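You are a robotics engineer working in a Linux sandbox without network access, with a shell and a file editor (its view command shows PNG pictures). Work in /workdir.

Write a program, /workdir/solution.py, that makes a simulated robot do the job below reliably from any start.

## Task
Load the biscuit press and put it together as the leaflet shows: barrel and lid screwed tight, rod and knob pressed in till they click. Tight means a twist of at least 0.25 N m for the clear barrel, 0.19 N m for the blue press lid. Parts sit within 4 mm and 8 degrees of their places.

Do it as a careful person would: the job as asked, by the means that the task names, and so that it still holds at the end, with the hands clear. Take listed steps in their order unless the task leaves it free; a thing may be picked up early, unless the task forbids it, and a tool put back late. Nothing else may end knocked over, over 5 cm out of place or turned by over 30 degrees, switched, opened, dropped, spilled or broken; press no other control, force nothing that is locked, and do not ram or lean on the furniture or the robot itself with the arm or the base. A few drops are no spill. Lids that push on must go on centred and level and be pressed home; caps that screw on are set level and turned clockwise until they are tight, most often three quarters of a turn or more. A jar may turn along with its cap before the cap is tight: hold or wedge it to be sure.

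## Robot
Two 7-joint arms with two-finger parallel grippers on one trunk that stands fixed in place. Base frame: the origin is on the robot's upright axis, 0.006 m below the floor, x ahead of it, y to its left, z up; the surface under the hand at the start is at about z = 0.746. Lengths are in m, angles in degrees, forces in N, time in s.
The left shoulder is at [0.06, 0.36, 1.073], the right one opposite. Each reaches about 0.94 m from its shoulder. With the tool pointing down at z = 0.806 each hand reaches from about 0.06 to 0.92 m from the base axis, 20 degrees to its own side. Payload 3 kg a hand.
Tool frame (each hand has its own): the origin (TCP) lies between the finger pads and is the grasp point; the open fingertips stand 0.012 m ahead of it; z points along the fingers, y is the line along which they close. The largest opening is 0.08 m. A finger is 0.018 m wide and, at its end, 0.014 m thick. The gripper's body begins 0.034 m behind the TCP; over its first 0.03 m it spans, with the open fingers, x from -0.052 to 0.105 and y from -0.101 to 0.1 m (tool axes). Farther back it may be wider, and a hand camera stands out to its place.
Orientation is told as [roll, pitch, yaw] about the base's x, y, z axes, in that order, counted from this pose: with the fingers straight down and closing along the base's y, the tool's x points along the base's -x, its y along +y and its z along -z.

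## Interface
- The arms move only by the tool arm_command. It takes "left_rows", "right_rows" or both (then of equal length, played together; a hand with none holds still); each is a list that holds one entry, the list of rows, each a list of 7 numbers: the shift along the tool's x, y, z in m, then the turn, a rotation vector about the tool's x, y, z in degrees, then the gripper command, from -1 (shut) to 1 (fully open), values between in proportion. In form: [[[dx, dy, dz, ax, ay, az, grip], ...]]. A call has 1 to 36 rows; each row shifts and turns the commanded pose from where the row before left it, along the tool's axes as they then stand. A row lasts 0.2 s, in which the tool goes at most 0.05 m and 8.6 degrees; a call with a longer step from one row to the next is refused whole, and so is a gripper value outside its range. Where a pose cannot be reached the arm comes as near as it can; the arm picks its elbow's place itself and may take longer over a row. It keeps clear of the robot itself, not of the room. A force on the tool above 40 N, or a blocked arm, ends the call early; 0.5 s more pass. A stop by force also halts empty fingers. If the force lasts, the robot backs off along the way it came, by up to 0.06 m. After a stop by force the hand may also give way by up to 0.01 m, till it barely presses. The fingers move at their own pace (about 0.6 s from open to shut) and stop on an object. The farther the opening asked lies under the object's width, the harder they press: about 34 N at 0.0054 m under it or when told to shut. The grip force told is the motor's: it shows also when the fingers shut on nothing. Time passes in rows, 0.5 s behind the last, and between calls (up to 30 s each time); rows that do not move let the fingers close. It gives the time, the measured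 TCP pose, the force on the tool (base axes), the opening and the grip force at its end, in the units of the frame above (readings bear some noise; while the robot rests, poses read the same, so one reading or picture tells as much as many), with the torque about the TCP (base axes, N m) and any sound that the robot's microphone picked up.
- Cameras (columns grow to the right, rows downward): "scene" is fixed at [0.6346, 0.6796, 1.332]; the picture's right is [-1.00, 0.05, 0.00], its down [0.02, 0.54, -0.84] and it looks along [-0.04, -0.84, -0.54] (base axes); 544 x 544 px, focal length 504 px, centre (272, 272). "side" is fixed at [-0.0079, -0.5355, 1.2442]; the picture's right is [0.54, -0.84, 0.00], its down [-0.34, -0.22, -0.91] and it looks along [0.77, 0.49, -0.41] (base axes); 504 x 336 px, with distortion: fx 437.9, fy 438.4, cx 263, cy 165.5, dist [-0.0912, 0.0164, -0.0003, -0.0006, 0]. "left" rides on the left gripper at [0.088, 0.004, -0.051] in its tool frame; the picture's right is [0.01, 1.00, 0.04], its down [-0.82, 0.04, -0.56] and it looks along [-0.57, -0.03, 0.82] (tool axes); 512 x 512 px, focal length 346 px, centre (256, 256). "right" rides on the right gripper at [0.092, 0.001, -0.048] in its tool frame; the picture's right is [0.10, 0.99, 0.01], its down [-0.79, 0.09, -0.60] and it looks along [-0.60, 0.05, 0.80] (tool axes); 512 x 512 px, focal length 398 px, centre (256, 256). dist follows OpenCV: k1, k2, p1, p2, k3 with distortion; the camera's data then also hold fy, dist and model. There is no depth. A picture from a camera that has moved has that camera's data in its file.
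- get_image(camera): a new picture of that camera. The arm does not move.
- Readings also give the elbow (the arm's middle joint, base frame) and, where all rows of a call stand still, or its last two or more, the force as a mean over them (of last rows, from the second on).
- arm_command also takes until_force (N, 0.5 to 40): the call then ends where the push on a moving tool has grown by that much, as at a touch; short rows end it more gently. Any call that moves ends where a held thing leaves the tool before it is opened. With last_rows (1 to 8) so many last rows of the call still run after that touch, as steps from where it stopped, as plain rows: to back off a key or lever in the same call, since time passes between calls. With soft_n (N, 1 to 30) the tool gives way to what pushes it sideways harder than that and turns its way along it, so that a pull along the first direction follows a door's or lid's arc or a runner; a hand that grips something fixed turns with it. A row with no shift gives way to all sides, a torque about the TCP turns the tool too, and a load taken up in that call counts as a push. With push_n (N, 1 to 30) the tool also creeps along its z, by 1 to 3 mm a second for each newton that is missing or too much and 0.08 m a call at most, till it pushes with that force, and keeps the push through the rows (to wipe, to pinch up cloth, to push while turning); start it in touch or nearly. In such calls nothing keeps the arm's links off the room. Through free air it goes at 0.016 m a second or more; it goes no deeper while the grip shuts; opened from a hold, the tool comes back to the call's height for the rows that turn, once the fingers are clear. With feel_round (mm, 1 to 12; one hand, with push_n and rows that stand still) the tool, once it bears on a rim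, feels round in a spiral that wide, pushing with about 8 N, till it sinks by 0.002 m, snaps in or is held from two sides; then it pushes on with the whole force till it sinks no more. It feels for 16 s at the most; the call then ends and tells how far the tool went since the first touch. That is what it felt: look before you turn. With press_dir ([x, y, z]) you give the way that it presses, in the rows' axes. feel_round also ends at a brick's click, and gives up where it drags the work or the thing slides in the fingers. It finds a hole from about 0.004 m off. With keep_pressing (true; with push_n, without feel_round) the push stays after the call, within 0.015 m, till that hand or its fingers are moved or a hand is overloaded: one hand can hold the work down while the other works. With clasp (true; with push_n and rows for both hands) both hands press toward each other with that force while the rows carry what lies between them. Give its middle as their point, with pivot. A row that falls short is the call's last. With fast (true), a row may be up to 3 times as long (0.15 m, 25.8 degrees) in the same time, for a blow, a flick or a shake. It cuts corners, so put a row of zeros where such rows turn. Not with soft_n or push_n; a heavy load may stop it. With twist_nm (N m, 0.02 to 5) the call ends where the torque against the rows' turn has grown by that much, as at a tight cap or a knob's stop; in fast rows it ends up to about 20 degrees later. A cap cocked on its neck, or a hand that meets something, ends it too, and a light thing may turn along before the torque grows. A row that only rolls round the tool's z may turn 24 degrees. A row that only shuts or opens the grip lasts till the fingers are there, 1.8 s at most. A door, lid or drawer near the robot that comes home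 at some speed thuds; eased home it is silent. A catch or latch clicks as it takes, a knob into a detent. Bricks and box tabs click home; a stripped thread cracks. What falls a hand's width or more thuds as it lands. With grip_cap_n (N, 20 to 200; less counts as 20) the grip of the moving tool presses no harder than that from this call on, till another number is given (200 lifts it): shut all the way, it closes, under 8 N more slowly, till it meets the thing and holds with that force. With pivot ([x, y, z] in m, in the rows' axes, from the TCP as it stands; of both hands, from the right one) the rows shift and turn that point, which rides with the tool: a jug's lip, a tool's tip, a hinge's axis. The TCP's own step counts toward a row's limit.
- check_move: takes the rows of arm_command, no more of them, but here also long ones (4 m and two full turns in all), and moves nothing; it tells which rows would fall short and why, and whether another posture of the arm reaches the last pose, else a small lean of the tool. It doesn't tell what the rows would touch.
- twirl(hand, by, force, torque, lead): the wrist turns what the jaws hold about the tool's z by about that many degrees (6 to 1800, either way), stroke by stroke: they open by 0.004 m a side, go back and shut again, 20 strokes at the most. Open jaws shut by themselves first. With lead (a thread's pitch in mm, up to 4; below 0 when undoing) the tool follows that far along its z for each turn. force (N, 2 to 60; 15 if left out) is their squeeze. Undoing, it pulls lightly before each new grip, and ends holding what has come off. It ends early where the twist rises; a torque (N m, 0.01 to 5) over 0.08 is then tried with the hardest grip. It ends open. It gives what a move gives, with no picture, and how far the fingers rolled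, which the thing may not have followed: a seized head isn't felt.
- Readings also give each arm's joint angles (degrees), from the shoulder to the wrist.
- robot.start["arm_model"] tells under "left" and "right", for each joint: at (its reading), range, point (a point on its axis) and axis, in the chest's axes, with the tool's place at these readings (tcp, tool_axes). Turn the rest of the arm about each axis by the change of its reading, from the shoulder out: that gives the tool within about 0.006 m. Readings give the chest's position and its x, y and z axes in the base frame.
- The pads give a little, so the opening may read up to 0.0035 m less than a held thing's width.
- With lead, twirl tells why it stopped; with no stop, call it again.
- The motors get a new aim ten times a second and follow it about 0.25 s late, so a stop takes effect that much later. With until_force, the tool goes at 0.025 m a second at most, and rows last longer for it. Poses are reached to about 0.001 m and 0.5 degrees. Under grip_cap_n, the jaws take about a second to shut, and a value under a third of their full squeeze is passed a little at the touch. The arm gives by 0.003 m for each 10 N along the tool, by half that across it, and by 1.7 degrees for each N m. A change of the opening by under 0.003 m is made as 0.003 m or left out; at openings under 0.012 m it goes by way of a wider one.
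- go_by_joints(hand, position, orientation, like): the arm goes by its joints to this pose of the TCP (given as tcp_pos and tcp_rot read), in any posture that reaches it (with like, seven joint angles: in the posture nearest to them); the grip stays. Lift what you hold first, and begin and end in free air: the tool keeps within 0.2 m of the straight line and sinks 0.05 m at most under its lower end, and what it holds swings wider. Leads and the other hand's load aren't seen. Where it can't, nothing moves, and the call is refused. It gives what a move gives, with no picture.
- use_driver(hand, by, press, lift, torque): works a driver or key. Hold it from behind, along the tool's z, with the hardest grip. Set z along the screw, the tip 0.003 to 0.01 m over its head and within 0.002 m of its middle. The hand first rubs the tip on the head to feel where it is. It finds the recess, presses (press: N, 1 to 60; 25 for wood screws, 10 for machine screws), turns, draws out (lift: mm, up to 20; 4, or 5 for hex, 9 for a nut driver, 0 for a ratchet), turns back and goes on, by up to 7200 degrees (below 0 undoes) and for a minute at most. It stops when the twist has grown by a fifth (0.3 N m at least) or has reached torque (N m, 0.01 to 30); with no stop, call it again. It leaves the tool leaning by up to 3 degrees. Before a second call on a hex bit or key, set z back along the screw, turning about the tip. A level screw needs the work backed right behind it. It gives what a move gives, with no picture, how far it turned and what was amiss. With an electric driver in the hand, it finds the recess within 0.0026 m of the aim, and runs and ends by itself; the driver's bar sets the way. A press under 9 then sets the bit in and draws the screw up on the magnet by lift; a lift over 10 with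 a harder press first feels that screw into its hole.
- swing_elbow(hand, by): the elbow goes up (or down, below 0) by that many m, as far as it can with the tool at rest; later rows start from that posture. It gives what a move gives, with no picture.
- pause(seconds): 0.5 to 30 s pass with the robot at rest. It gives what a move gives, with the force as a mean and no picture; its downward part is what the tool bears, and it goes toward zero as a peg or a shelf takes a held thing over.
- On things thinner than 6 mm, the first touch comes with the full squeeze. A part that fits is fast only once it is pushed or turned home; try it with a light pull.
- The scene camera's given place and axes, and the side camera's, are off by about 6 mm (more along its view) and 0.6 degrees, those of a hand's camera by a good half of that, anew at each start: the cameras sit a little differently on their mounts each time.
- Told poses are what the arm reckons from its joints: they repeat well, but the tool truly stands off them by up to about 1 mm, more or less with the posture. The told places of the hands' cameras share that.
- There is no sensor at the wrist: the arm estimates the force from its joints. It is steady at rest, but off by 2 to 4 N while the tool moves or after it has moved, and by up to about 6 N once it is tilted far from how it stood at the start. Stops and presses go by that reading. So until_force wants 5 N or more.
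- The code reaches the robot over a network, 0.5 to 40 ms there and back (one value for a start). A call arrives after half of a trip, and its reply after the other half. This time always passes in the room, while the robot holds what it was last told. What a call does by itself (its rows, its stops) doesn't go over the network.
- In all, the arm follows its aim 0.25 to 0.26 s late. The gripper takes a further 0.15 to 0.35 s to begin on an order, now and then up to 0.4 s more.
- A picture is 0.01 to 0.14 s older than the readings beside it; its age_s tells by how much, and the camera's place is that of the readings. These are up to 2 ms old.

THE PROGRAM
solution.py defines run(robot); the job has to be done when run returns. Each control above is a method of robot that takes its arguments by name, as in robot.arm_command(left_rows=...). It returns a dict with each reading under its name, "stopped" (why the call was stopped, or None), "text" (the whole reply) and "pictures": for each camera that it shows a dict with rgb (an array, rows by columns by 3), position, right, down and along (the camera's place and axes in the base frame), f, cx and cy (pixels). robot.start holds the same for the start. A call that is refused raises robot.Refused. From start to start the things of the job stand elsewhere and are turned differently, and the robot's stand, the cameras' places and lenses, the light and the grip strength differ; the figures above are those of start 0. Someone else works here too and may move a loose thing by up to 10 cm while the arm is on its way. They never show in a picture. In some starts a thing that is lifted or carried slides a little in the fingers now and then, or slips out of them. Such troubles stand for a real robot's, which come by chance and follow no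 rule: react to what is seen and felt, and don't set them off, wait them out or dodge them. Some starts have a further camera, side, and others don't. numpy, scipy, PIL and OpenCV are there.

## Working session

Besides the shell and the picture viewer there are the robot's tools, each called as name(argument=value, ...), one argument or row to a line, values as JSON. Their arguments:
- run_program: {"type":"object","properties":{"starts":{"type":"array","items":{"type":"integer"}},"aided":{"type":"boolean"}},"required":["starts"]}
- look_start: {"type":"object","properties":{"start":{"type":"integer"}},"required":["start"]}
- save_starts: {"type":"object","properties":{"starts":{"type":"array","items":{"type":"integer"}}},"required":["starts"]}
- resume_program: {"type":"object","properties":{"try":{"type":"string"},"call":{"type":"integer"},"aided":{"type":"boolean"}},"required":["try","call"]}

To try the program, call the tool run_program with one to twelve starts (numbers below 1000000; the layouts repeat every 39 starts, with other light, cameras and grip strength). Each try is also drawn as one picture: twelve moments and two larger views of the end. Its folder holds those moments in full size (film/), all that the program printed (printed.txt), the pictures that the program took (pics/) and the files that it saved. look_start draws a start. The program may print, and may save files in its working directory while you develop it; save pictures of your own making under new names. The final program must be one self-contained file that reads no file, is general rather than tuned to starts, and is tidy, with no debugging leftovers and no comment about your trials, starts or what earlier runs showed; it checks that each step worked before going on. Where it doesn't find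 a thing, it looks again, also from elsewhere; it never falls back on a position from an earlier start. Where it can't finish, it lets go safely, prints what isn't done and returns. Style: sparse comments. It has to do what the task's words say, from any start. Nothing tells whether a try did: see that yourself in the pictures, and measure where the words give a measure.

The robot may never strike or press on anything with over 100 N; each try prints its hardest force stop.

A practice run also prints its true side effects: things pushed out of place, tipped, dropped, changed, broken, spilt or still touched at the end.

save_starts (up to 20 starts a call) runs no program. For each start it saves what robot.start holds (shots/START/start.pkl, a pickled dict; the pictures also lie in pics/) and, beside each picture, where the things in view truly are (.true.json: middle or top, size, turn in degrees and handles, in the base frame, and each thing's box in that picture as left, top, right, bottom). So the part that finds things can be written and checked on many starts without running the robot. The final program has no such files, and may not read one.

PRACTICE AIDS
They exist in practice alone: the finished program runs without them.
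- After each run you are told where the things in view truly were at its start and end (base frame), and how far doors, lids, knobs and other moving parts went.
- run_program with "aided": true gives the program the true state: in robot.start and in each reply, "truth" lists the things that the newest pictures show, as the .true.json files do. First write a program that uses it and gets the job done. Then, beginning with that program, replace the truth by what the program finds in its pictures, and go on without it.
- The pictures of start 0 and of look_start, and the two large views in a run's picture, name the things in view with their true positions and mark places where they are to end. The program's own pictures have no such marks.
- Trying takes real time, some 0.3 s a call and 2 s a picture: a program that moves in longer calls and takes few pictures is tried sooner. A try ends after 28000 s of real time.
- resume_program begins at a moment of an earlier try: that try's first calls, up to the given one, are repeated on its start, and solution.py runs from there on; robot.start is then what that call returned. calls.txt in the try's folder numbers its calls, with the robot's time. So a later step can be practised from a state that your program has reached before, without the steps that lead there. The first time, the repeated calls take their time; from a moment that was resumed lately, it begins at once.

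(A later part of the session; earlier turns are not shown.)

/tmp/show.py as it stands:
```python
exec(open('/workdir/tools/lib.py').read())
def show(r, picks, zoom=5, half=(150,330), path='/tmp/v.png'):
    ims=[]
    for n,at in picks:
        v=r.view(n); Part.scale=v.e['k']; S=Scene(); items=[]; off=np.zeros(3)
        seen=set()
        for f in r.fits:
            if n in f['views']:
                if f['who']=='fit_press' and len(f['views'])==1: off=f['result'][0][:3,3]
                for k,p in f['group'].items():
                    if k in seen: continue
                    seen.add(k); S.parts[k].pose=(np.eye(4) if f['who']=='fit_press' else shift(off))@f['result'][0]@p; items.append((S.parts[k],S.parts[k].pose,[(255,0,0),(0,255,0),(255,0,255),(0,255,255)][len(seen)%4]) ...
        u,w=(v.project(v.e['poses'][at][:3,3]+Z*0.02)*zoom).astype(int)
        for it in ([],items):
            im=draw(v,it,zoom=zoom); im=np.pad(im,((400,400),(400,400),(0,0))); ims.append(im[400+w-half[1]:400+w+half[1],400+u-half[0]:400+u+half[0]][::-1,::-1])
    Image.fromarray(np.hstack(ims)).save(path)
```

```bash
cd /workdir && cat dev/core.py dev/plan.py
```

```text
"""Loads and assembles the biscuit press with two arms, guided by the hand cameras."""
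import collections
import contextlib
import functools
import itertools

import cv2
import numpy as np
from scipy import ndimage
from scipy.spatial import cKDTree
from scipy.spatial.transform import Rotation

X, Y, Z = np.eye(3)
OPEN = 0.08
TABLE = 0.746
MOUNT_SLACK = 0.003, 0.35  # how far a hand camera may be off its told place and axes


class Trouble(Exception):
    """A step did not work out."""


class Cramped(Trouble):
    """The hand has no room or no reach for a move."""


class Slipped(Trouble):
    """A part has left the fingers."""


# Poses are 4 x 4 matrices in the base frame; angles are in degrees.

def unit(v):
    return v / np.maximum(np.linalg.norm(v, axis=-1, keepdims=True), 1e-12)


def shift(v):
    pose = np.eye(4)
    pose[:3, 3] = v
    return pose


def turn(vector, about=(0, 0, 0)):
    pose = np.eye(4)
    pose[:3, :3] = cv2.Rodrigues(np.radians(np.array(vector, float)))[0]
    pose[:3, 3] = about - pose[:3, :3] @ about
    return pose


def apply(pose, points):
    return points @ pose[:3, :3].T + pose[:3, 3]


def between(a, b):
    """Shift and rotation vector that lead from pose a to pose b, in a's axes."""
    step = np.linalg.solve(a, b)
    return step[:3, 3], Rotation.from_matrix(step[:3, :3]).as_rotvec(degrees=True)


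def tool_pose(point, yaw=0, tilt=0):
    """Fingers down and closing level. A positive tilt raises the camera's side."""
    return shift(point) @ turn(Z * yaw) @ turn(Y * (180 + tilt))


def raised(pose, height):
    return shift(Z * height) @ pose


def backed(tool, length):
    return tool @ shift(-Z * length)


def heading(vector):
    return np.degrees(np.arctan2(vector[1], vector[0]))


def subdivide(start, goals, step, swing):
    path = []
    for goal in goals:
        travel = goal[:3, 3] - start[:3, 3]
        spin = between(start, goal)[1]
        count = int(max(np.linalg.norm(travel) / step, np.linalg.norm(spin) / swing) - 1e-6) + 1
        path += [shift(travel * i / count) @ start @ turn(spin * i / count) for i in range(1, count + 1)]
        start = goal
    return path


class Chain:
    """Kinematics of one arm, for many postures at once."""

    REST = np.array([0, 0, 0, 120, 0, 60, -45.0])

    def __init__(self, model, start):
        chest = shift(start["chest position"])
        chest[:3, :3] = np.transpose(start["chest axes"])
        tool = shift(model["tcp"])
        tool[:3, :3] = np.transpose(model["tool_axes"])
        self.tool = chest @ tool
        self.points = apply(chest, np.array(model["point"]))
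        self.axes = unit(np.array(model["axis"]) @ chest[:3, :3].T)
        self.at = np.array(model["at"])
        self.low, self.high = np.transpose(model["range"]) + [[8], [-8]]
        self.low[3], self.low[4], self.high[4] = 42, -125, 125  # elbow not quite stretched, wrist not flipped

    def forward(self, joints):
        pose = np.tile(np.eye(4), (len(joints), 1, 1))
        points, axes = [], []
        for point, axis, angle in zip(self.points, self.axes, np.radians(joints - self.at).T):
            points.append(pose[:, :3, :3] @ point + pose[:, :3, 3])
            axes.append(pose[:, :3, :3] @ axis)
            link = np.tile(np.eye(4), (len(joints), 1, 1))
            link[:, :3, :3] = Rotation.from_rotvec(angle[:, None] * axis).as_matrix()
            link[:, :3, 3] = point - link[:, :3, :3] @ point
            pose = pose @ link
        return pose @ self.tool, np.stack(points, 1), np.stack(axes, 1)

    def solve(self, goals, rounds=36):
        """Joint angles for each goal, and by how much they miss it."""
        goals = np.reshape(goals, (-1, 4, 4))
        joints = np.tile(self.REST, (len(goals), 1))
        for i in range(rounds):
            tool, points, axes = self.forward(joints)
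            spin = Rotation.from_matrix(goals[:, :3, :3] @ tool[:, :3, :3].transpose(0, 2, 1)).as_rotvec()
            error = np.hstack([goals[:, :3, 3] - tool[:, :3, 3], 0.2 * spin])
            rates = np.concatenate([np.cross(axes, tool[:, None, :3, 3] - points), 0.2 * axes], 2)
            jacobian = rates.transpose(0, 2, 1)
            relax = np.radians(self.REST - joints)[..., None] * (0.15 if i < rounds - 6 else 0)
            relax[:, 6] = 0
            step = relax + rates @ np.linalg.solve(jacobian @ rates + 2e-4 * np.eye(6),
                                                   error[..., None] - jacobian @ relax)
            step = np.degrees(step[..., 0])
            joints += step / np.maximum(1, np.abs(step).max(1, keepdims=True) / 20)
            joints[:, :6] = np.clip(joints[:, :6], self.low[:6], self.high[:6])
        joints[:, 6] = (joints[:, 6] - self.REST[6] + 180) % 360 - 180 + self.REST[6]
        overwound = np.abs(joints[:, 6] - joints[:, 6].clip(self.low[6], self.high[6]))
        return joints, np.linalg.norm(error, axis=1) + 0.0012 * overwound


class Arm:
    def __init__(self, rig, side):
        self.rig, self.side = rig, side
        self.sign = 1 if side == "left" else -1
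        self.chain = Chain(rig.reply["arm_model"][side], rig.reply)
        self.aim = self.pose
        self.opening = OPEN
        self.load = {}  # held parts, with their poses in the tool frame
        picture = rig.reply["pictures"][side]
        self.eye = apply(np.linalg.inv(self.pose), np.array(picture["position"]))
        self.along = picture["along"] @ self.pose[:3, :3]
        self.pitch = np.degrees(np.arctan2(-self.along[0], self.along[2]))
        self.mount_error, self.mount_slack = np.zeros(6), MOUNT_SLACK

    def reading(self, name):
        return np.array(self.rig.reply[f"{self.side}_{name}"])

    @property
    def pose(self):
        roll, pitch, yaw = self.reading("tcp_rot")
        return shift(self.reading("tcp_pos")) @ turn(Z * yaw) @ turn(Y * pitch) @ turn(X * roll) @ turn(Y * 180)

    @property
    def width(self):
        return float(self.reading("gripper_width"))

    @property
    def other(self):
        return next(arm for arm in self.rig.arms if arm is not self)

    def squeeze(self):
        """The grip force, read a few times over, as a light one flickers."""
        forces = []
        for _ in range(3):
            self.play([self.aim] * 2)
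            forces.append(self.reading("finger_force"))
        return np.median(forces)

    def gripping(self):
        return self.squeeze() > 0.4 and self.width > 0.002

    def check_load(self):
        if self.load and not self.gripping():
            raise Slipped(f"the {list(self.load)[-1].name} slipped out of the fingers")

    def play(self, poses, **options):
        grip = float(min(1, 2 * self.opening / OPEN - 1))
        rows = [[*np.concatenate(between(a, b)).tolist(), grip] for a, b in zip([self.aim, *poses], poses)]
        self.aim = poses[-1]
        return self.rig.command(**{f"{self.side}_rows": [rows]}, **options)

    def follow(self, path, **options):
        """Plays one row per pose; returns False if the arm stopped early."""
        alarms = 0
        while path:
            piece, path = path[:36], path[36:]
            if self.play(piece, **options):
                continue
            alarms += 1  # a light grip on a soft part gives false ones
            if "left the tool" not in str(self.rig.reply["stopped"]) or alarms > 12:
                return False
            self.check_load()
            left = [np.linalg.norm(np.hstack(between(self.aim, pose)) * np.repeat([300, 1], 3)) for pose in piece]
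            path = subdivide(self.aim, piece[np.argmin(left):], 0.045, 8.5) + path
        return True

    def move(self, *goals, step=0.045, swing=8.4, **options):
        return self.follow(subdivide(self.aim, goals, step, swing), **options)

    def nudge(self, vector, **options):
        return self.move(shift(vector) @ self.aim, **options)

    def trim(self, goal, **options):
        """Moves by what the readings show to be left, which takes out the arm's lag."""
        self.aim = self.pose
        return self.move(goal, **options)

    def align(self, goal):
        for _ in range(6):
            if np.linalg.norm((self.pose - goal)[:2, 3]) > 0.00035:
                self.trim(goal)

    def relax(self):
        """Takes up the usual posture again if the elbow has wandered off; only for use in free air."""
        robot, usual = self.rig.robot, self.chain.solve(self.pose)[0][0]
        if np.abs(self.reading("joint angles") - usual).max() > 25:
            with contextlib.suppress(robot.Refused):
                self.rig.reply = robot.go_by_joints(hand=self.side, position=self.reading("tcp_pos").tolist(),
                                                    orientation=self.reading("tcp_rot").tolist(), like=usual.tolist())
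                self.aim = self.pose

    def lower(self, goal):
        """Goes gently down to the goal; returns False if the tool comes to bear on something first."""
        while not self.trim(goal, step=0.002, until_force=5) and self.pose[2, 3] > goal[2, 3] + 0.0015:
            level = self.pose[2, 3]
            self.nudge(-Z * 0.003, step=0.001)  # the force reading alone gives false alarms
            if level - self.pose[2, 3] < 0.0013:
                self.nudge(Z * 0.003)
                return False
        return True

    def feel_in(self):
        """Presses down and circles until the held part sinks onto the one below."""
        self.follow([self.aim] * 10, push_n=8, feel_round=5, press_dir=(-self.pose[2, :3]).tolist())
        self.aim = self.pose

    def jaws(self, opening):
        self.opening = min(opening, OPEN)
        return self.follow([self.aim])

    def view(self):
        self.follow([self.aim])  # a picture is older than its pose, so the arm has to be at rest
        picture = self.rig.robot.get_image(camera=self.side)["pictures"][self.side]
        return View(picture, self.pose, self.width, self.mount_error)


class Rig:
    def __init__(self, robot):
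        self.robot, self.reply = robot, robot.start
        self.clicks = 0
        self.arms = [Arm(self, "left"), Arm(self, "right")]

    def command(self, **arguments):
        self.reply = self.robot.arm_command(**arguments)
        self.clicks += any(word in str(self.reply.get("heard")) for word in ("snap", "click"))
        cut = self.reply["stopped"] or any("out of reach" in key for key in self.reply)
        for arm in self.arms:
            for part, grip in arm.load.items():
                part.pose = arm.pose @ grip
            if cut:
                arm.aim = arm.pose
        return not cut


# Opposite corners of boxes round the hand (tool frame) and round its camera (from the lens).
BODY = np.array([[[-21, -104, -100], [21, 104, -34]], [[-53, -16, -80], [0, 16, -43]], [[0, -12, -102], [90, 12, -62]],
                 [[-25, -100, -145], [25, 100, -100]], [[-50, -50, -290], [50, 50, -97]]]) / 1000
CAMERA = np.array([[[-15, -17, -35], [5, 17, 6]], [[5, -17, -35], [22, 17, -4]]]) / 1000
AMPLE = 0.025
PARKING = 0.36, 0.43, 12


def body_boxes(arm):
    return np.concatenate([BODY, CAMERA + arm.eye])


def hand_points(arm):
    grids = [np.meshgrid(*[np.linspace(a, b, int((b - a) / 0.02) + 2) for a, b in zip(low, high)])
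             for low, high in np.concatenate([finger_boxes(arm.width), body_boxes(arm)])]
    return apply(arm.pose, np.concatenate([np.stack(grid, -1).reshape(-1, 3) for grid in grids]))


def lowest(boxes, tool):
    return (boxes * tool[2, :3]).min(1).sum(1).min() + tool[2, 3]


class Planner:
    """Picks poses and paths that the arms reach and that keep them off the things on the table."""

    def __init__(self, scene):
        self.scene = scene

    def room(self, arm, tools, width, skip=(), alone=False, stretch=0.0006):
        """The clearance at each tool pose, up to AMPLE; negative where it collides or is out of reach, and the postures."""
        tools = np.reshape(tools, (-1, 4, 4))
        joints, miss = arm.chain.solve(tools)
        points = np.concatenate([self.scene.obstacles([*skip, *arm.load]), hand_points(arm.other)[:0 if alone else None]])
        boxes = np.concatenate([finger_boxes(width), body_boxes(arm)])
        spare = np.where(np.arange(len(boxes)) < 4, 0.0015, 0.005)
        middles, halves = boxes.mean(1), np.diff(boxes, axis=1)[:, 0] / 2
        _, links, axes = arm.chain.forward(joints)
        wrist, elbow = links[:, 5], links[:, 3]
        bulge = wrist - 0.075 * arm.sign * axes[:, 5]  # the wrist's housing stands out to one side
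        forearm = np.concatenate([np.linspace(wrist, elbow, 8), np.linspace(bulge, elbow, 8), [(wrist + bulge) / 2]])
        result = cKDTree(points).query(forearm, distance_upper_bound=0.1)[0].min(0) - 0.07
        result = np.where(miss < stretch, np.minimum(result, AMPLE), -1)
        for part, grip in arm.load.items():
            result = np.minimum(result, (part.surface(grip) @ tools[:, 2, :3].T).min(0) + tools[:, 2, 3] - self.scene.level + 0.004)
        for i in np.flatnonzero(result > 0):
            local = (points - tools[i, :3, 3]) @ tools[i, :3, :3]
            local = local[(np.abs(local - [0.03, 0, -0.1]) < [0.115, 0.13, 0.22]).all(1)]
            gaps = np.linalg.norm((np.abs(local[:, None] - middles) - halves).clip(0), axis=2) - spare
            result[i] = min(gaps.min(initial=result[i]), lowest(body_boxes(arm), tools[i]) - self.scene.level - 0.004,
                            *[part.gaps(local, grip).min(initial=1) for part, grip in arm.load.items()])
        return result, joints

    def rank(self, options, width, skip=(), alone=False):
        """The feasible options (cost, arm, poses), best first, weighing cost against clearance and against turning the hand."""
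        ranked = []
        for arm in {option[1] for option in options}:
            own = [option for option in options if option[1] is arm]
            rooms, joints = self.room(arm, [poses for _, _, poses in own], width, skip, alone)
            strains = (np.abs(joints[:, 4:] - [0, 95, -45]) - [45, 75, 125]).clip(0) @ [0.3, 1.5, 0.5]
            for (cost, _, poses), room, strain in zip(own, rooms.reshape(len(own), -1).min(1), strains.reshape(len(own), -1).max(1)):
                if room > 0:
                    turning = np.linalg.norm(between(arm.pose, poses[0])[1])
                    crossing = max(0, -arm.sign * poses[0][1, 3])
                    ranked.append((cost + strain + 0.3 / (room + 0.003) + 0.03 * turning + 100 * crossing, arm, poses))
        if not ranked:
            raise Cramped("there is no room for the hand")
        return [option[1:] for option in sorted(ranked, key=lambda option: option[0])]

    def go(self, options, width, skip=(), alone=False):
        """Travels to the first pose of the best option that there is a way to; empty fingers take that width."""
        for arm, poses in self.rank(options, width, skip, alone)[:12]:
            with contextlib.suppress(Cramped):
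                self.travel(arm, poses[0], None if arm.load else width)
                return arm, poses
        raise Cramped("there is no free way for the hand")

    def route(self, arm, goal, height, straight, inward):
        """A path by way of that height, maybe drawing in first. The hand turns as its joints would, so it never winds up."""
        start = arm.pose
        ends = [raised(pose, max(0, height - pose[2, 3])) for pose in (start, goal)]
        outward = [(pose[:3, 3] - arm.chain.points[1]) * [1, 1, 0] for pose in ends]
        drawn = [shift(-unit(way) * np.clip(np.linalg.norm(way) - 0.55, 0, inward)) @ pose for way, pose in zip(outward, ends)]
        joints, miss = arm.chain.solve(drawn + ends)
        reached = np.where((miss < 0.002)[:, None, None], drawn + ends, arm.chain.forward(joints)[0])
        count = 7 if np.linalg.norm(between(start, goal)[1]) > 15 else 2
        stops = arm.chain.forward(np.linspace(*joints[:2], count))[0]
        stops[[0, -1]] = reached[:2]
        if straight:
            stops[:, :3, 3] = np.linspace(stops[0, :3, 3], stops[-1, :3, 3], count)
        first = [reached[2], reached[2]] if height > start[2, 3] else []
        last = [reached[3], reached[3]] if height > goal[2, 3] else []
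        stops = stops if inward else stops[1:-1]
        return subdivide(start, [*first, *stops, *last, goal], 0.02 if arm.load else 0.04, 8.4)

    def travel(self, arm, goal, opening=None):
        """Moves through free air, as low as is safe."""
        if opening is not None:
            arm.opening = min(opening, OPEN)
        if abs(arm.reading("joint angles")[4]) > 145:
            self.unwind(arm)
        way = goal[:3, 3] - arm.pose[:3, 3]
        if arm.load and way[2] > 0.04 and np.hypot(*way[:2]) > 0.16:  # a load is carried low and lifted late
            with contextlib.suppress(Cramped):
                self.travel(arm, shift(-0.12 * unit(way * [1, 1, 0]) + Z * (0.005 - way[2])) @ goal)
        width = max(arm.width, arm.opening)
        best = (-1, None)
        low, top = sorted((arm.pose[2, 3], goal[2, 3]))
        heights = [0, *np.arange(low + 0.06, top - 0.03, 0.07)[:2], *(top + np.array([0, 0.04, 0.09, 0.15, 0.22, 0.3]))]
        for straight, inward, height in itertools.product((True, False), (0, 0.15), heights):
            path = self.route(arm, goal, height, straight, inward)
            rooms = self.room(arm, [arm.pose, *subdivide(arm.pose, path, 0.014, 8.5)], width, stretch=0.008)[0]
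            wanted = min(0.024 if arm.load else 0.015, 0.8 * rooms[0], 0.8 * rooms[-1])
            first = np.argmax(rooms > 0)
            best = max(best, (rooms[min(first, 3):].min(), path), key=lambda item: item[0])
            if best[0] >= max(wanted, 1e-6 if rooms[0] > 0 else 0.005):
                break
        if best[0] <= 0:
            if self.sidestep(arm, width):
                return self.travel(arm, goal)
            raise Cramped("there is no free way for the hand")
        arm.aim = arm.pose
        if not arm.follow(best[1]):
            raise (Trouble if "force" in str(arm.rig.reply["stopped"]) else Cramped)(f"the {arm.side} arm stopped on its way")

    def unwind(self, arm):
        """Rights a wrist that has flipped over, high above the table: it bends the other way and rolls back."""
        for _ in range(30):
            if arm.pose[2, 3] < TABLE + 0.28:
                arm.trim(raised(arm.pose, 0.04))
        flipped = arm.reading("joint angles")
        bent, righted = ([*flipped[:4], roll, 35, flipped[6]] for roll in (flipped[4], 0))
        arm.move(*arm.chain.forward(np.vstack([np.linspace(flipped, bent, 12), np.linspace(bent, righted, 24)]))[0])

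    def sidestep(self, arm, width):
        """Gets the hand out from under what keeps it from rising; returns whether it did."""
        ways = np.vstack([np.zeros(3), 0.04 * circle(np.arange(0, 360, 30))])
        paths = [[shift(way * min(1, i / 4) + Z * 0.01 * max(0, i - 4)) @ arm.pose for i in range(1, 20)] for way in ways]
        rooms = self.room(arm, paths, width, stretch=0.008)[0].reshape(len(ways), -1).min(1)
        return rooms[0] < 0.002 and rooms.max() > 0.005 and arm.trim(shift(ways[rooms.argmax()]) @ arm.pose, step=0.01)

    def station(self, arm, x, y, lean):
        """The tool pose that puts the camera high over a place on the arm's side, leaning ahead."""
        tool = tool_pose((0, 0, 0), 0, arm.pitch - lean)
        return shift([x, y * arm.sign, TABLE + 0.425] - tool[:3, :3] @ arm.eye) @ tool

    def watch(self, arm, point, bearing):
        """Puts the camera where it sees the point from the side, from about that bearing."""
        things = self.scene.obstacles([*self.scene.press, *arm.other.load])
        options = []
        for swing, reach, slope in itertools.product(range(-24, 25, 12), (0.215, 0.245, 0.28, 0.32), (13, 20, 26, 33)):
            eye = point + reach * (circle(bearing + swing) + Z * np.tan(np.radians(slope)))
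            tool = tool_pose((0, 0, 0), bearing + swing + 180, slope + arm.pitch - 85)
            hidden = distance(np.linspace(point, eye, 20)[6:], things).min() < 0.025
            options.append((abs(swing) + 300 * reach + 2 * abs(slope - 26) + 60 * hidden, arm, [shift(eye - tool[:3, :3] @ arm.eye) @ tool]))
        self.go(options, OPEN)

    def park(self, arm):
        goal = self.station(arm, *PARKING)
        if np.linalg.norm(between(arm.pose, goal)[0]) > 0.03:
            self.travel(arm, goal)
        arm.relax()
```

```bash
cd /workdir && cat dev/scene.py; cat tools/ov.sh; cat tools/show.py
```

```text
def distance(points, to):
    return cKDTree(to).query(points)[0] if len(to) else np.full(len(points), 9.0)


def confirmed(clouds, distinct):
    """The points, thinned out, that show in two scans or lie on a wide surface of a colour distinct from the table's."""
    cloud = np.concatenate(clouds)
    cloud = cloud[(cloud[:, 0] > 0.2) & (cloud[:, 0] < 1.2) & (np.abs(cloud[:, 1]) < 0.85) & (cloud[:, 2] > 0.0075)]
    size = np.where(cloud[:, 2:] > 0.11, 0.01, 0.005)
    cloud = np.unique(np.round(cloud / size) * size, axis=0)
    distinct = np.unique(np.round(distinct / 0.01) * 0.01, axis=0)
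    witnesses = sum(distance(cloud, own) < 0.005 + 0.03 * cloud[:, 2] for own in clouds)
    return cloud[(witnesses > 1) | (cKDTree(distinct).query_ball_point(cloud, 0.025, return_length=True) > 16)]


def without_specks(cloud):
    cells = tuple(np.round(cloud[:, :2] / 0.005 + [0, 175]).astype(int).T)
    ground = np.zeros((250, 350), bool)
    ground[cells] = True
    ground = ndimage.binary_opening(ndimage.binary_closing(ground, np.ones((2, 2))), np.ones((4, 4)))
    crowd = cKDTree(cloud).query_ball_point(cloud, 0.04, return_length=True)
    return cloud[np.where(cloud[:, 2] > 0.11, crowd > 12, ndimage.binary_dilation(ground)[cells])]


def front_edge(views, level):
    """The inward normal and the offset of the table's front edge, a long straight step up in brightness."""
    points = square(100, 0.004) * [0.6, 1, 1] + [0.36, 0, level]
    steps = count = 0
    for view in views:
        seen = view.sees(points - X * 0.005) & view.sees(points + X * 0.005)
        outer, inner = (sample(view.hues, view.project(points + X * side))[:, 2] for side in (-0.005, 0.005))
        steps, count = steps + seen * np.clip(inner - outer, -0.3, 0.3), count + seen
    found = []
    for normal in circle(np.arange(-35, 35, 0.5)):
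        votes, bounds = np.histogram(points @ normal, 100, (0.1, 0.58), weights=steps / (count + 0.5))
        found.append((votes.max(), normal, bounds[votes.argmax() + 1]))
    return max(found, key=lambda item: item[0])[1:]


class Scene:
    """What is known of the table and of the things on it."""

    CELLS = np.stack(np.meshgrid(np.arange(0.2, 1, 0.008), np.arange(-0.72, 0.72, 0.008), [0]), -1).reshape(-1, 3)
    PLAINEST_FIRST = "lid dough disc piston knob collar foot handle rod barrel".split()

    def __init__(self):
        self.parts = {name: Part(name, **shape) for name, shape in SHAPES.items()}
        self.press = []
        self.table = None
        self.edge = X, 0
        self.clutter = self.bare = np.zeros((0, 3))  # heights count from the table
        self.mistakes = collections.defaultdict(list)
        self.handled = set()
        self.looks = collections.defaultdict(lambda: 0.3)  # how well each part showed at first
        self.disc_place = np.zeros(2)  # at first, on the block that also holds the rod
        self.backdrop = []  # the first survey's pictures, with the parts blanked

    @property
    def level(self):
        return self.table or TABLE

    def inset(self, points):
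        """How far the points lie behind the table's front edge."""
        return points @ self.edge[0] - self.edge[1]

    def set_table(self, level):
        self.table = level
        for part in self.placed():
            if part not in self.press:
                part.pose[2, 3] = self.resting(part, part.pose)[2, 3]

    def placed(self):
        return [part for part in self.parts.values() if part.pose is not None]

    def marks(self):
        """The parts of the press that show well enough to find it by."""
        return [part for part in self.press if part.name not in ("disc", "barrel", "dough")] or self.press

    def resting(self, part, pose):
        return shift(Z * (self.table + mm(part.stand) - part.surface(pose)[:, 2].min())) @ pose

    def obstacles(self, skip=()):
        points = self.clutter + Z * self.level
        for part in skip:
            if part.stand:  # the block that it stands on is flat, whatever the scan's noise says
                points = points[(np.linalg.norm(points[:, :2] - part.centre[:2], axis=1) > 0.075) | (points[:, 2] > self.table + 0.045)]
        return np.concatenate([points, *[part.surface() for part in self.placed() if part not in skip]])

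    def read(self, stations):
        """Takes in a survey: triples of pictures, the middle one first."""
        views = [station[0] for station in stations]
        scans = [stereo(station[0], station[1:]) for station in stations]
        first = self.table is None
        if first:
            self.table = np.median([level for level, _ in scans])
        clouds = [view.position + (points - view.position) * (view.position[2] - self.table) / (view.position[2] - level)
                  - Z * self.table for view, (level, points) in zip(views, scans)]
        distinct = [cloud[~view.shows_table(cloud + Z * self.table)] for view, cloud in zip(views, clouds)]
        self.clutter = confirmed(clouds, np.concatenate(distinct))
        cells = self.CELLS + Z * self.table
        self.bare = sum(view.sees(cells) * (view.shows_table(cells) - 0.3) for view in views) > 0
        self.edge = front_edge(views, self.table)
        self.bare &= self.inset(cells) > 0.02
        if first:
            self.gauge(views)
        else:
            self.update(views)
        self.clutter = without_specks(self.clutter)

    def gauge(self, views):
        """Finds the parts for the first time; the plainest ones give the scale and the table's height."""
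        gauges = []
        for name in self.PLAINEST_FIRST:
            part = self.parts[name]
            if not self.spot(part, views):
                continue
            growth = self.sharpen(part, views, 0.006, 0.05)
            if len(gauges) < 4:
                gauges.append([Part.scale * growth, part.centre[2] - growth * (self.resting(part, part.pose)[2, 3] - self.table)])
                Part.scale, self.table = np.median(gauges, 0)
            self.set_table(self.table)
            self.discount(part)
            self.looks[part] = max(0.22, self.presence(part, part.pose, views))
            if part.name == "disc":
                self.disc_place = part.centre[:2]
        self.backdrop = views
        for view, part in itertools.product(views, self.placed()):
            view.blank(part.centre + 1.3 * (part.surface() - part.centre))

    def update(self, views):
        """Searches for the parts that are no longer where they were."""
        if self.press:
            self.follow_press(views)
        lost = [part for part in map(self.parts.get, self.PLAINEST_FIRST) if part not in self.press and (
            part.pose is None or self.doubts(part, part.pose) or self.presence(part, part.pose, views) < 0.7 * self.looks[part])]
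        for part in self.placed():
            if part not in lost:
                self.discount(part)
        for part in lost:
            before = part.pose
            found = self.spot(part, views, lost)
            if found:
                self.sharpen(part, views)
                self.discount(part)
            if part.name == "barrel" and found and not part.lying and before is not None and abs(before[2, 2]) > 0.9:
                part.pose[:3, :3] = turn(X * 180 * (before[2, 2] < 0))[:3, :3]
            elif part.name == "barrel":
                part.reversible = True

    def follow_press(self, views):
        marks = [part for part in self.marks() if part.name in ("foot", "lid")]
        offsets = square(7, 0.0025)
        found = []
        for tile in square(3, 0.035):
            scores = agreement([(part, shift(tile) @ part.pose) for part in marks], views, offsets)
            found.append((scores.max(), tile + offsets[scores.argmax()]))
        score, offset = max(found, key=lambda item: item[0])
        if score < 0.15:
            raise Trouble("the press is not to be seen")
        for part in self.press:
            part.pose = shift(offset) @ part.pose

    def doubts(self, part, pose):
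        return sum(np.linalg.norm(pose[:2, 3] - wrong[:2]) < 0.012 for wrong in self.mistakes[part])

    def presence(self, part, pose, views):
        """How well the views show the part at about that pose."""
        found = [np.max(match(part, pose, view, square(3, 0.0015), self.press), 1) for view in views if view.sees(pose[:3, 3])]
        return sum(score * sight for score, sight in found) / (0.5 + sum(sight for _, sight in found))

    def sharpen(self, part, views, rise=0, growth=0):
        near = [view for view in views if view.sees(part.centre)] or views
        part.pose, result = fit_either_way(part, near, [0.01, 0.01, rise, 0, 0, 8 * part.directed, growth], (0.002, 0.25))
        return 1 + result.growth

    def discount(self, part):
        """Takes the points that belong to the part out of the clutter."""
        shell = part.bulk() - Z * self.table
        heights, top = self.clutter[:, 2], shell[:, 2].max()
        own = (distance(self.clutter[:, :2], shell[:, :2]) < 0.012 + 0.15 * np.minimum(heights, top)) & (heights < 1.3 * top + 0.02)
        own &= heights > 0.032 * bool(part.stand)
        self.clutter = self.clutter[~own]

    def rod_likelihood(self, pose, views):
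        """The polished rod mirrors what is round it, but when it stands its tip and shoulder shine."""
        rod = self.parts["rod"]
        spots = apply(pose, mm(rod.tubes[:, 3:]) * Z)
        glints = [sample(view.glints, view.project(spots)).mean() for view in views if view.sees(spots).all()]
        gleam = np.clip(7 * sum(glints) / (len(glints) + 0.5), 0.3, 1.3) if pose[2, 2] > 0.9 else 0.8
        in_block = rod.stand and abs(np.linalg.norm(pose[:2, 3] - self.disc_place) - mm(73)) < 0.02
        return 2 * gleam if in_block else gleam

    def spot(self, part, views, lost=()):
        """Gives the part its likeliest place, or none; returns whether there is one."""
        nowhere = 0.13, part.stand, None
        _, part.stand, part.pose = max(nowhere, *self.candidates(part, views, lost), key=lambda item: item[0])
        return part.pose is not None

    def candidates(self, part, views, lost):
        """Scores, heights of the stand and poses from a search for the part: first as it usually rests, then on any face."""
        moved = part.pose is not None and self.presence(part, part.pose, views) < 0.17
        taken = np.concatenate([np.zeros((0, 2)), *[other.bulk()[:, :2] for other in self.placed()
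                                                    if other not in (part, *lost, *self.press[1:])]])
        flat, heights = self.CELLS[:, :2], self.clutter[:, 2]
        vacant = distance(flat, taken) > 0.008
        solid = without_specks(self.clutter)
        cluttered = distance(flat, solid[:, :2]) < 0.004
        vacant &= distance(flat, solid[solid[:, 2] > 0.14, :2]) > 0.06

        def weight(pose):
            """How likely the place is: near the last one, and with bare table round it."""
            near = np.linalg.norm(flat - pose[:2, 3], axis=1) < 0.09
            ring = np.abs(distance(flat[near], part.surface(pose)[:, :2]) - 0.026) < 0.008
            crowded = cluttered[near][ring].sum() / max(1, ring.sum())
            apart = 0 if part.pose is None else np.linalg.norm(pose[:2, 3] - part.centre[:2])
            likely = np.interp(apart, [0.11, 0.4], [1, 0.7]) * (1 if part.stand else 1 - 0.8 * crowded)
            likely *= 0.5 ** (min(distance(pose[None, :2, 3], taken)[0], self.inset(pose[:3, 3])) < 0.008)
            return likely * (self.rod_likelihood(pose, views) if part.name == "rod" else 1)

        found = [(0, part.stand, None)]
        usual, *others = part.faces()
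        for face, part.stand in [(usual, part.stand), *[(face, 0) for face in [usual] * bool(part.stand) + others]]:
            rests = [self.resting(part, rest) for rest in face]
            top = part.surface(rests[0])[:, 2].max() - self.table
            where = vacant.copy()
            if len(rests) > 1 and part.colour is not BLACK:  # plain black gives no depth
                fitting = (heights > 0.8 * top - 0.008) & (heights < top + 0.02)
                where &= distance(flat, self.clutter[fitting, :2]) < max(part.length / 2, 0.035)
            if moved:
                where |= vacant & (np.linalg.norm(flat - part.centre[:2], axis=1) < 0.15)
            prior = 1 if face is usual else 0.9
            scored = [(prior * score * weight(pose), pose) for score, pose in search(part, views, rests, self.CELLS[where], self.press)]
            for score, pose in sorted(scored, key=lambda item: -item[0])[:60]:
                if moved or part in self.handled:  # what looked like the part before it moved is something else
                    score -= 0.8 * weight(pose) * max(0, self.presence(part, pose, self.backdrop) - 0.05)
                found.append((score * 0.6 ** (0 if moved else self.doubts(part, pose)), part.stand, pose))
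            if not lost and max(item[0] for item in found) > 0.22:
                break
        return found

    def free_spots(self, wish, skip=(), apart=0.17):
        """Bare places on the table, the best first: roomy, near the wished place, and away from anything tall."""
        things = self.obstacles(skip) - Z * self.table
        flat = self.CELLS[:, :2]
        room = distance(flat, np.concatenate([things[things[:, 2] > 0.008, :2], flat[~self.bare]]))
        cost = (np.linalg.norm(flat - wish, axis=1) + 4 * (0.07 - room).clip(0)
                + 2 * (0.13 - distance(flat, things[things[:, 2] > 0.04, :2])).clip(0)
                + 2 * (0.22 - distance(flat, things[things[:, 2] > 0.11, :2])).clip(0)
                + 4 * (apart - distance(flat, [part.centre[:2] for part in self.press if part not in skip])).clip(0))
        cost[room < 0.042] = np.inf
        while np.isfinite(cost.min()):
            best = self.CELLS[cost.argmin()]
            yield best
            cost[np.linalg.norm(self.CELLS - best, axis=1) < 0.04] = np.inf


#!/bin/bash
# ov.sh RUN [FROM [TO]]: overview of a trace
sed -n "/${2:-STEP}/,/${3:-^SEAT}/p" /workdir/runs/$1/trace.txt | grep -vE '^  \.|^   side|fit sight|fit fit_press|enters_hub|^ <|^ > (surv|pick)' | sed 's/\[[0-9, ]*\] moved/mv/; s/ rot 0.0//; s/ grow [-0-9.]*%//' | awk '/fit refined/{h=$0; next} {if(h!="" && $1!="SIGHT") print h; h=""; print}' | cut -c1-${W:-160}
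exec(open('/workdir/tools/lib.py').read())
def side(r, f):
    """views of fit f, displaced as in the run"""
    vs=[]
    for n in f['views']:
        v=r.view(n); Part.scale=v.e['k']
        for g in r.fits:
            if g['who']=='fit_press' and g['views']==[n] and g['freedom'][0]==0: v.displace(-g['result'][0][:3,3])
        vs.append(v)
    return vs
def crop(v, items, at, zoom=5, half=(150,250)):
    u,w=(v.project(at)*zoom).astype(int); im=np.pad(draw(v,items,zoom=zoom),((600,600),(600,600),(0,0)))
    return im[600+w-half[1]:600+w+half[1],600+u-half[0]:600+u+half[0]][::-1,::-1]
def P(name,pose=None):
    p=Part(name,**SHAPES[name]); p.pose=pose; return p
cv2.setNumThreads(1)
NOM=dict(foot=(58,25),dough=(39,80),handle=(84,16),barrel=(48,100),rod=(12,92),lid=(58,26),piston=(40.5,28))
def truek(r):
    T=r.log[-1]['T']; a=np.array([[T[n]['size'][0],T[n]['size'][2]] for n in NOM if n in T]).ravel(); b=np.ravel([NOM[n] for n in NOM if n in T]); return 1000*a@b/(b@b)
class Fake:
    def __init__(s,start): s.start=start
def job_at(r,call):
    L=pickle.load(open(r.dir+'/log.pkl','rb')); st=L[2][call]; job=Job(Fake(L[3])); job.rig.reply=st['reply']
    S = job.scene; Part.scale, S.table, S.clutter, S.bare = st['k'], st['table'], st['clutter'], st['bare']; S.press[:] = [S.parts[n] for n in st['press']]
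    for n, (pose, stand) in st['parts'].items(): S.parts[n].pose, S.parts[n].stand = pose, stand
    for a, d in zip(job.arms, st['arms']): a.__dict__.update(d); a.load = {S.parts[n]: g for n, g in d['load'].items()}
    return job
```

```bash
cd /workdir && grep -nE "STEP|FAILED" runs/070_start193/trace.txt | cut -c1-150; ls runs/070_start193
```

```text
1:STEP 0 look over the table
50:STEP 109 stand the foot
90:STEP 168 lay in the star disc
136:STEP 218 screw in the barrel
171:FAILED 252 screw in the barrel Trouble("something is in the fingers' way") ['fit_barrel', 'try_lid', 'take', 'pick', 'reach']
213:STEP 361 screw in the barrel
451:STEP 607 load the dough
503:STEP 661 put in the piston
549:STEP 708 click in the rod
616:STEP 777 screw on the lid
828:FAILED 990 screw on the lid Trouble('the lid does not get tight') ['fit_lid', 'tighten_lid', 'screw']
879:STEP 1109 screw on the lid
1021:FAILED 1251 screw on the lid Trouble('the lid does not get tight') ['fit_lid', 'tighten_lid', 'screw']
1065:STEP 1363 screw on the lid
1215:FAILED 1513 screw on the lid Trouble('the lid does not get tight') ['fit_lid', 'tighten_lid', 'screw']
1266:STEP 1632 screw on the lid
1464:FAILED 1830 screw on the lid Trouble('the lid does not get tight') ['fit_lid', 'tighten_lid', 'screw']
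1506:STEP 1940 screw on the lid
1654:FAILED 2088 screw on the lid Trouble('the lid does not get tight') ['fit_lid', 'tighten_lid', 'screw']
1699:STEP 2201 screw on the lid
1864:FAILED 2366 screw on the lid Trouble('the lid does not get tight') ['fit_lid', 'tighten_lid', 'screw']
calls.txt
film
film.png
log.pkl
more
pics
printed.txt
solution.py
trace.txt
```

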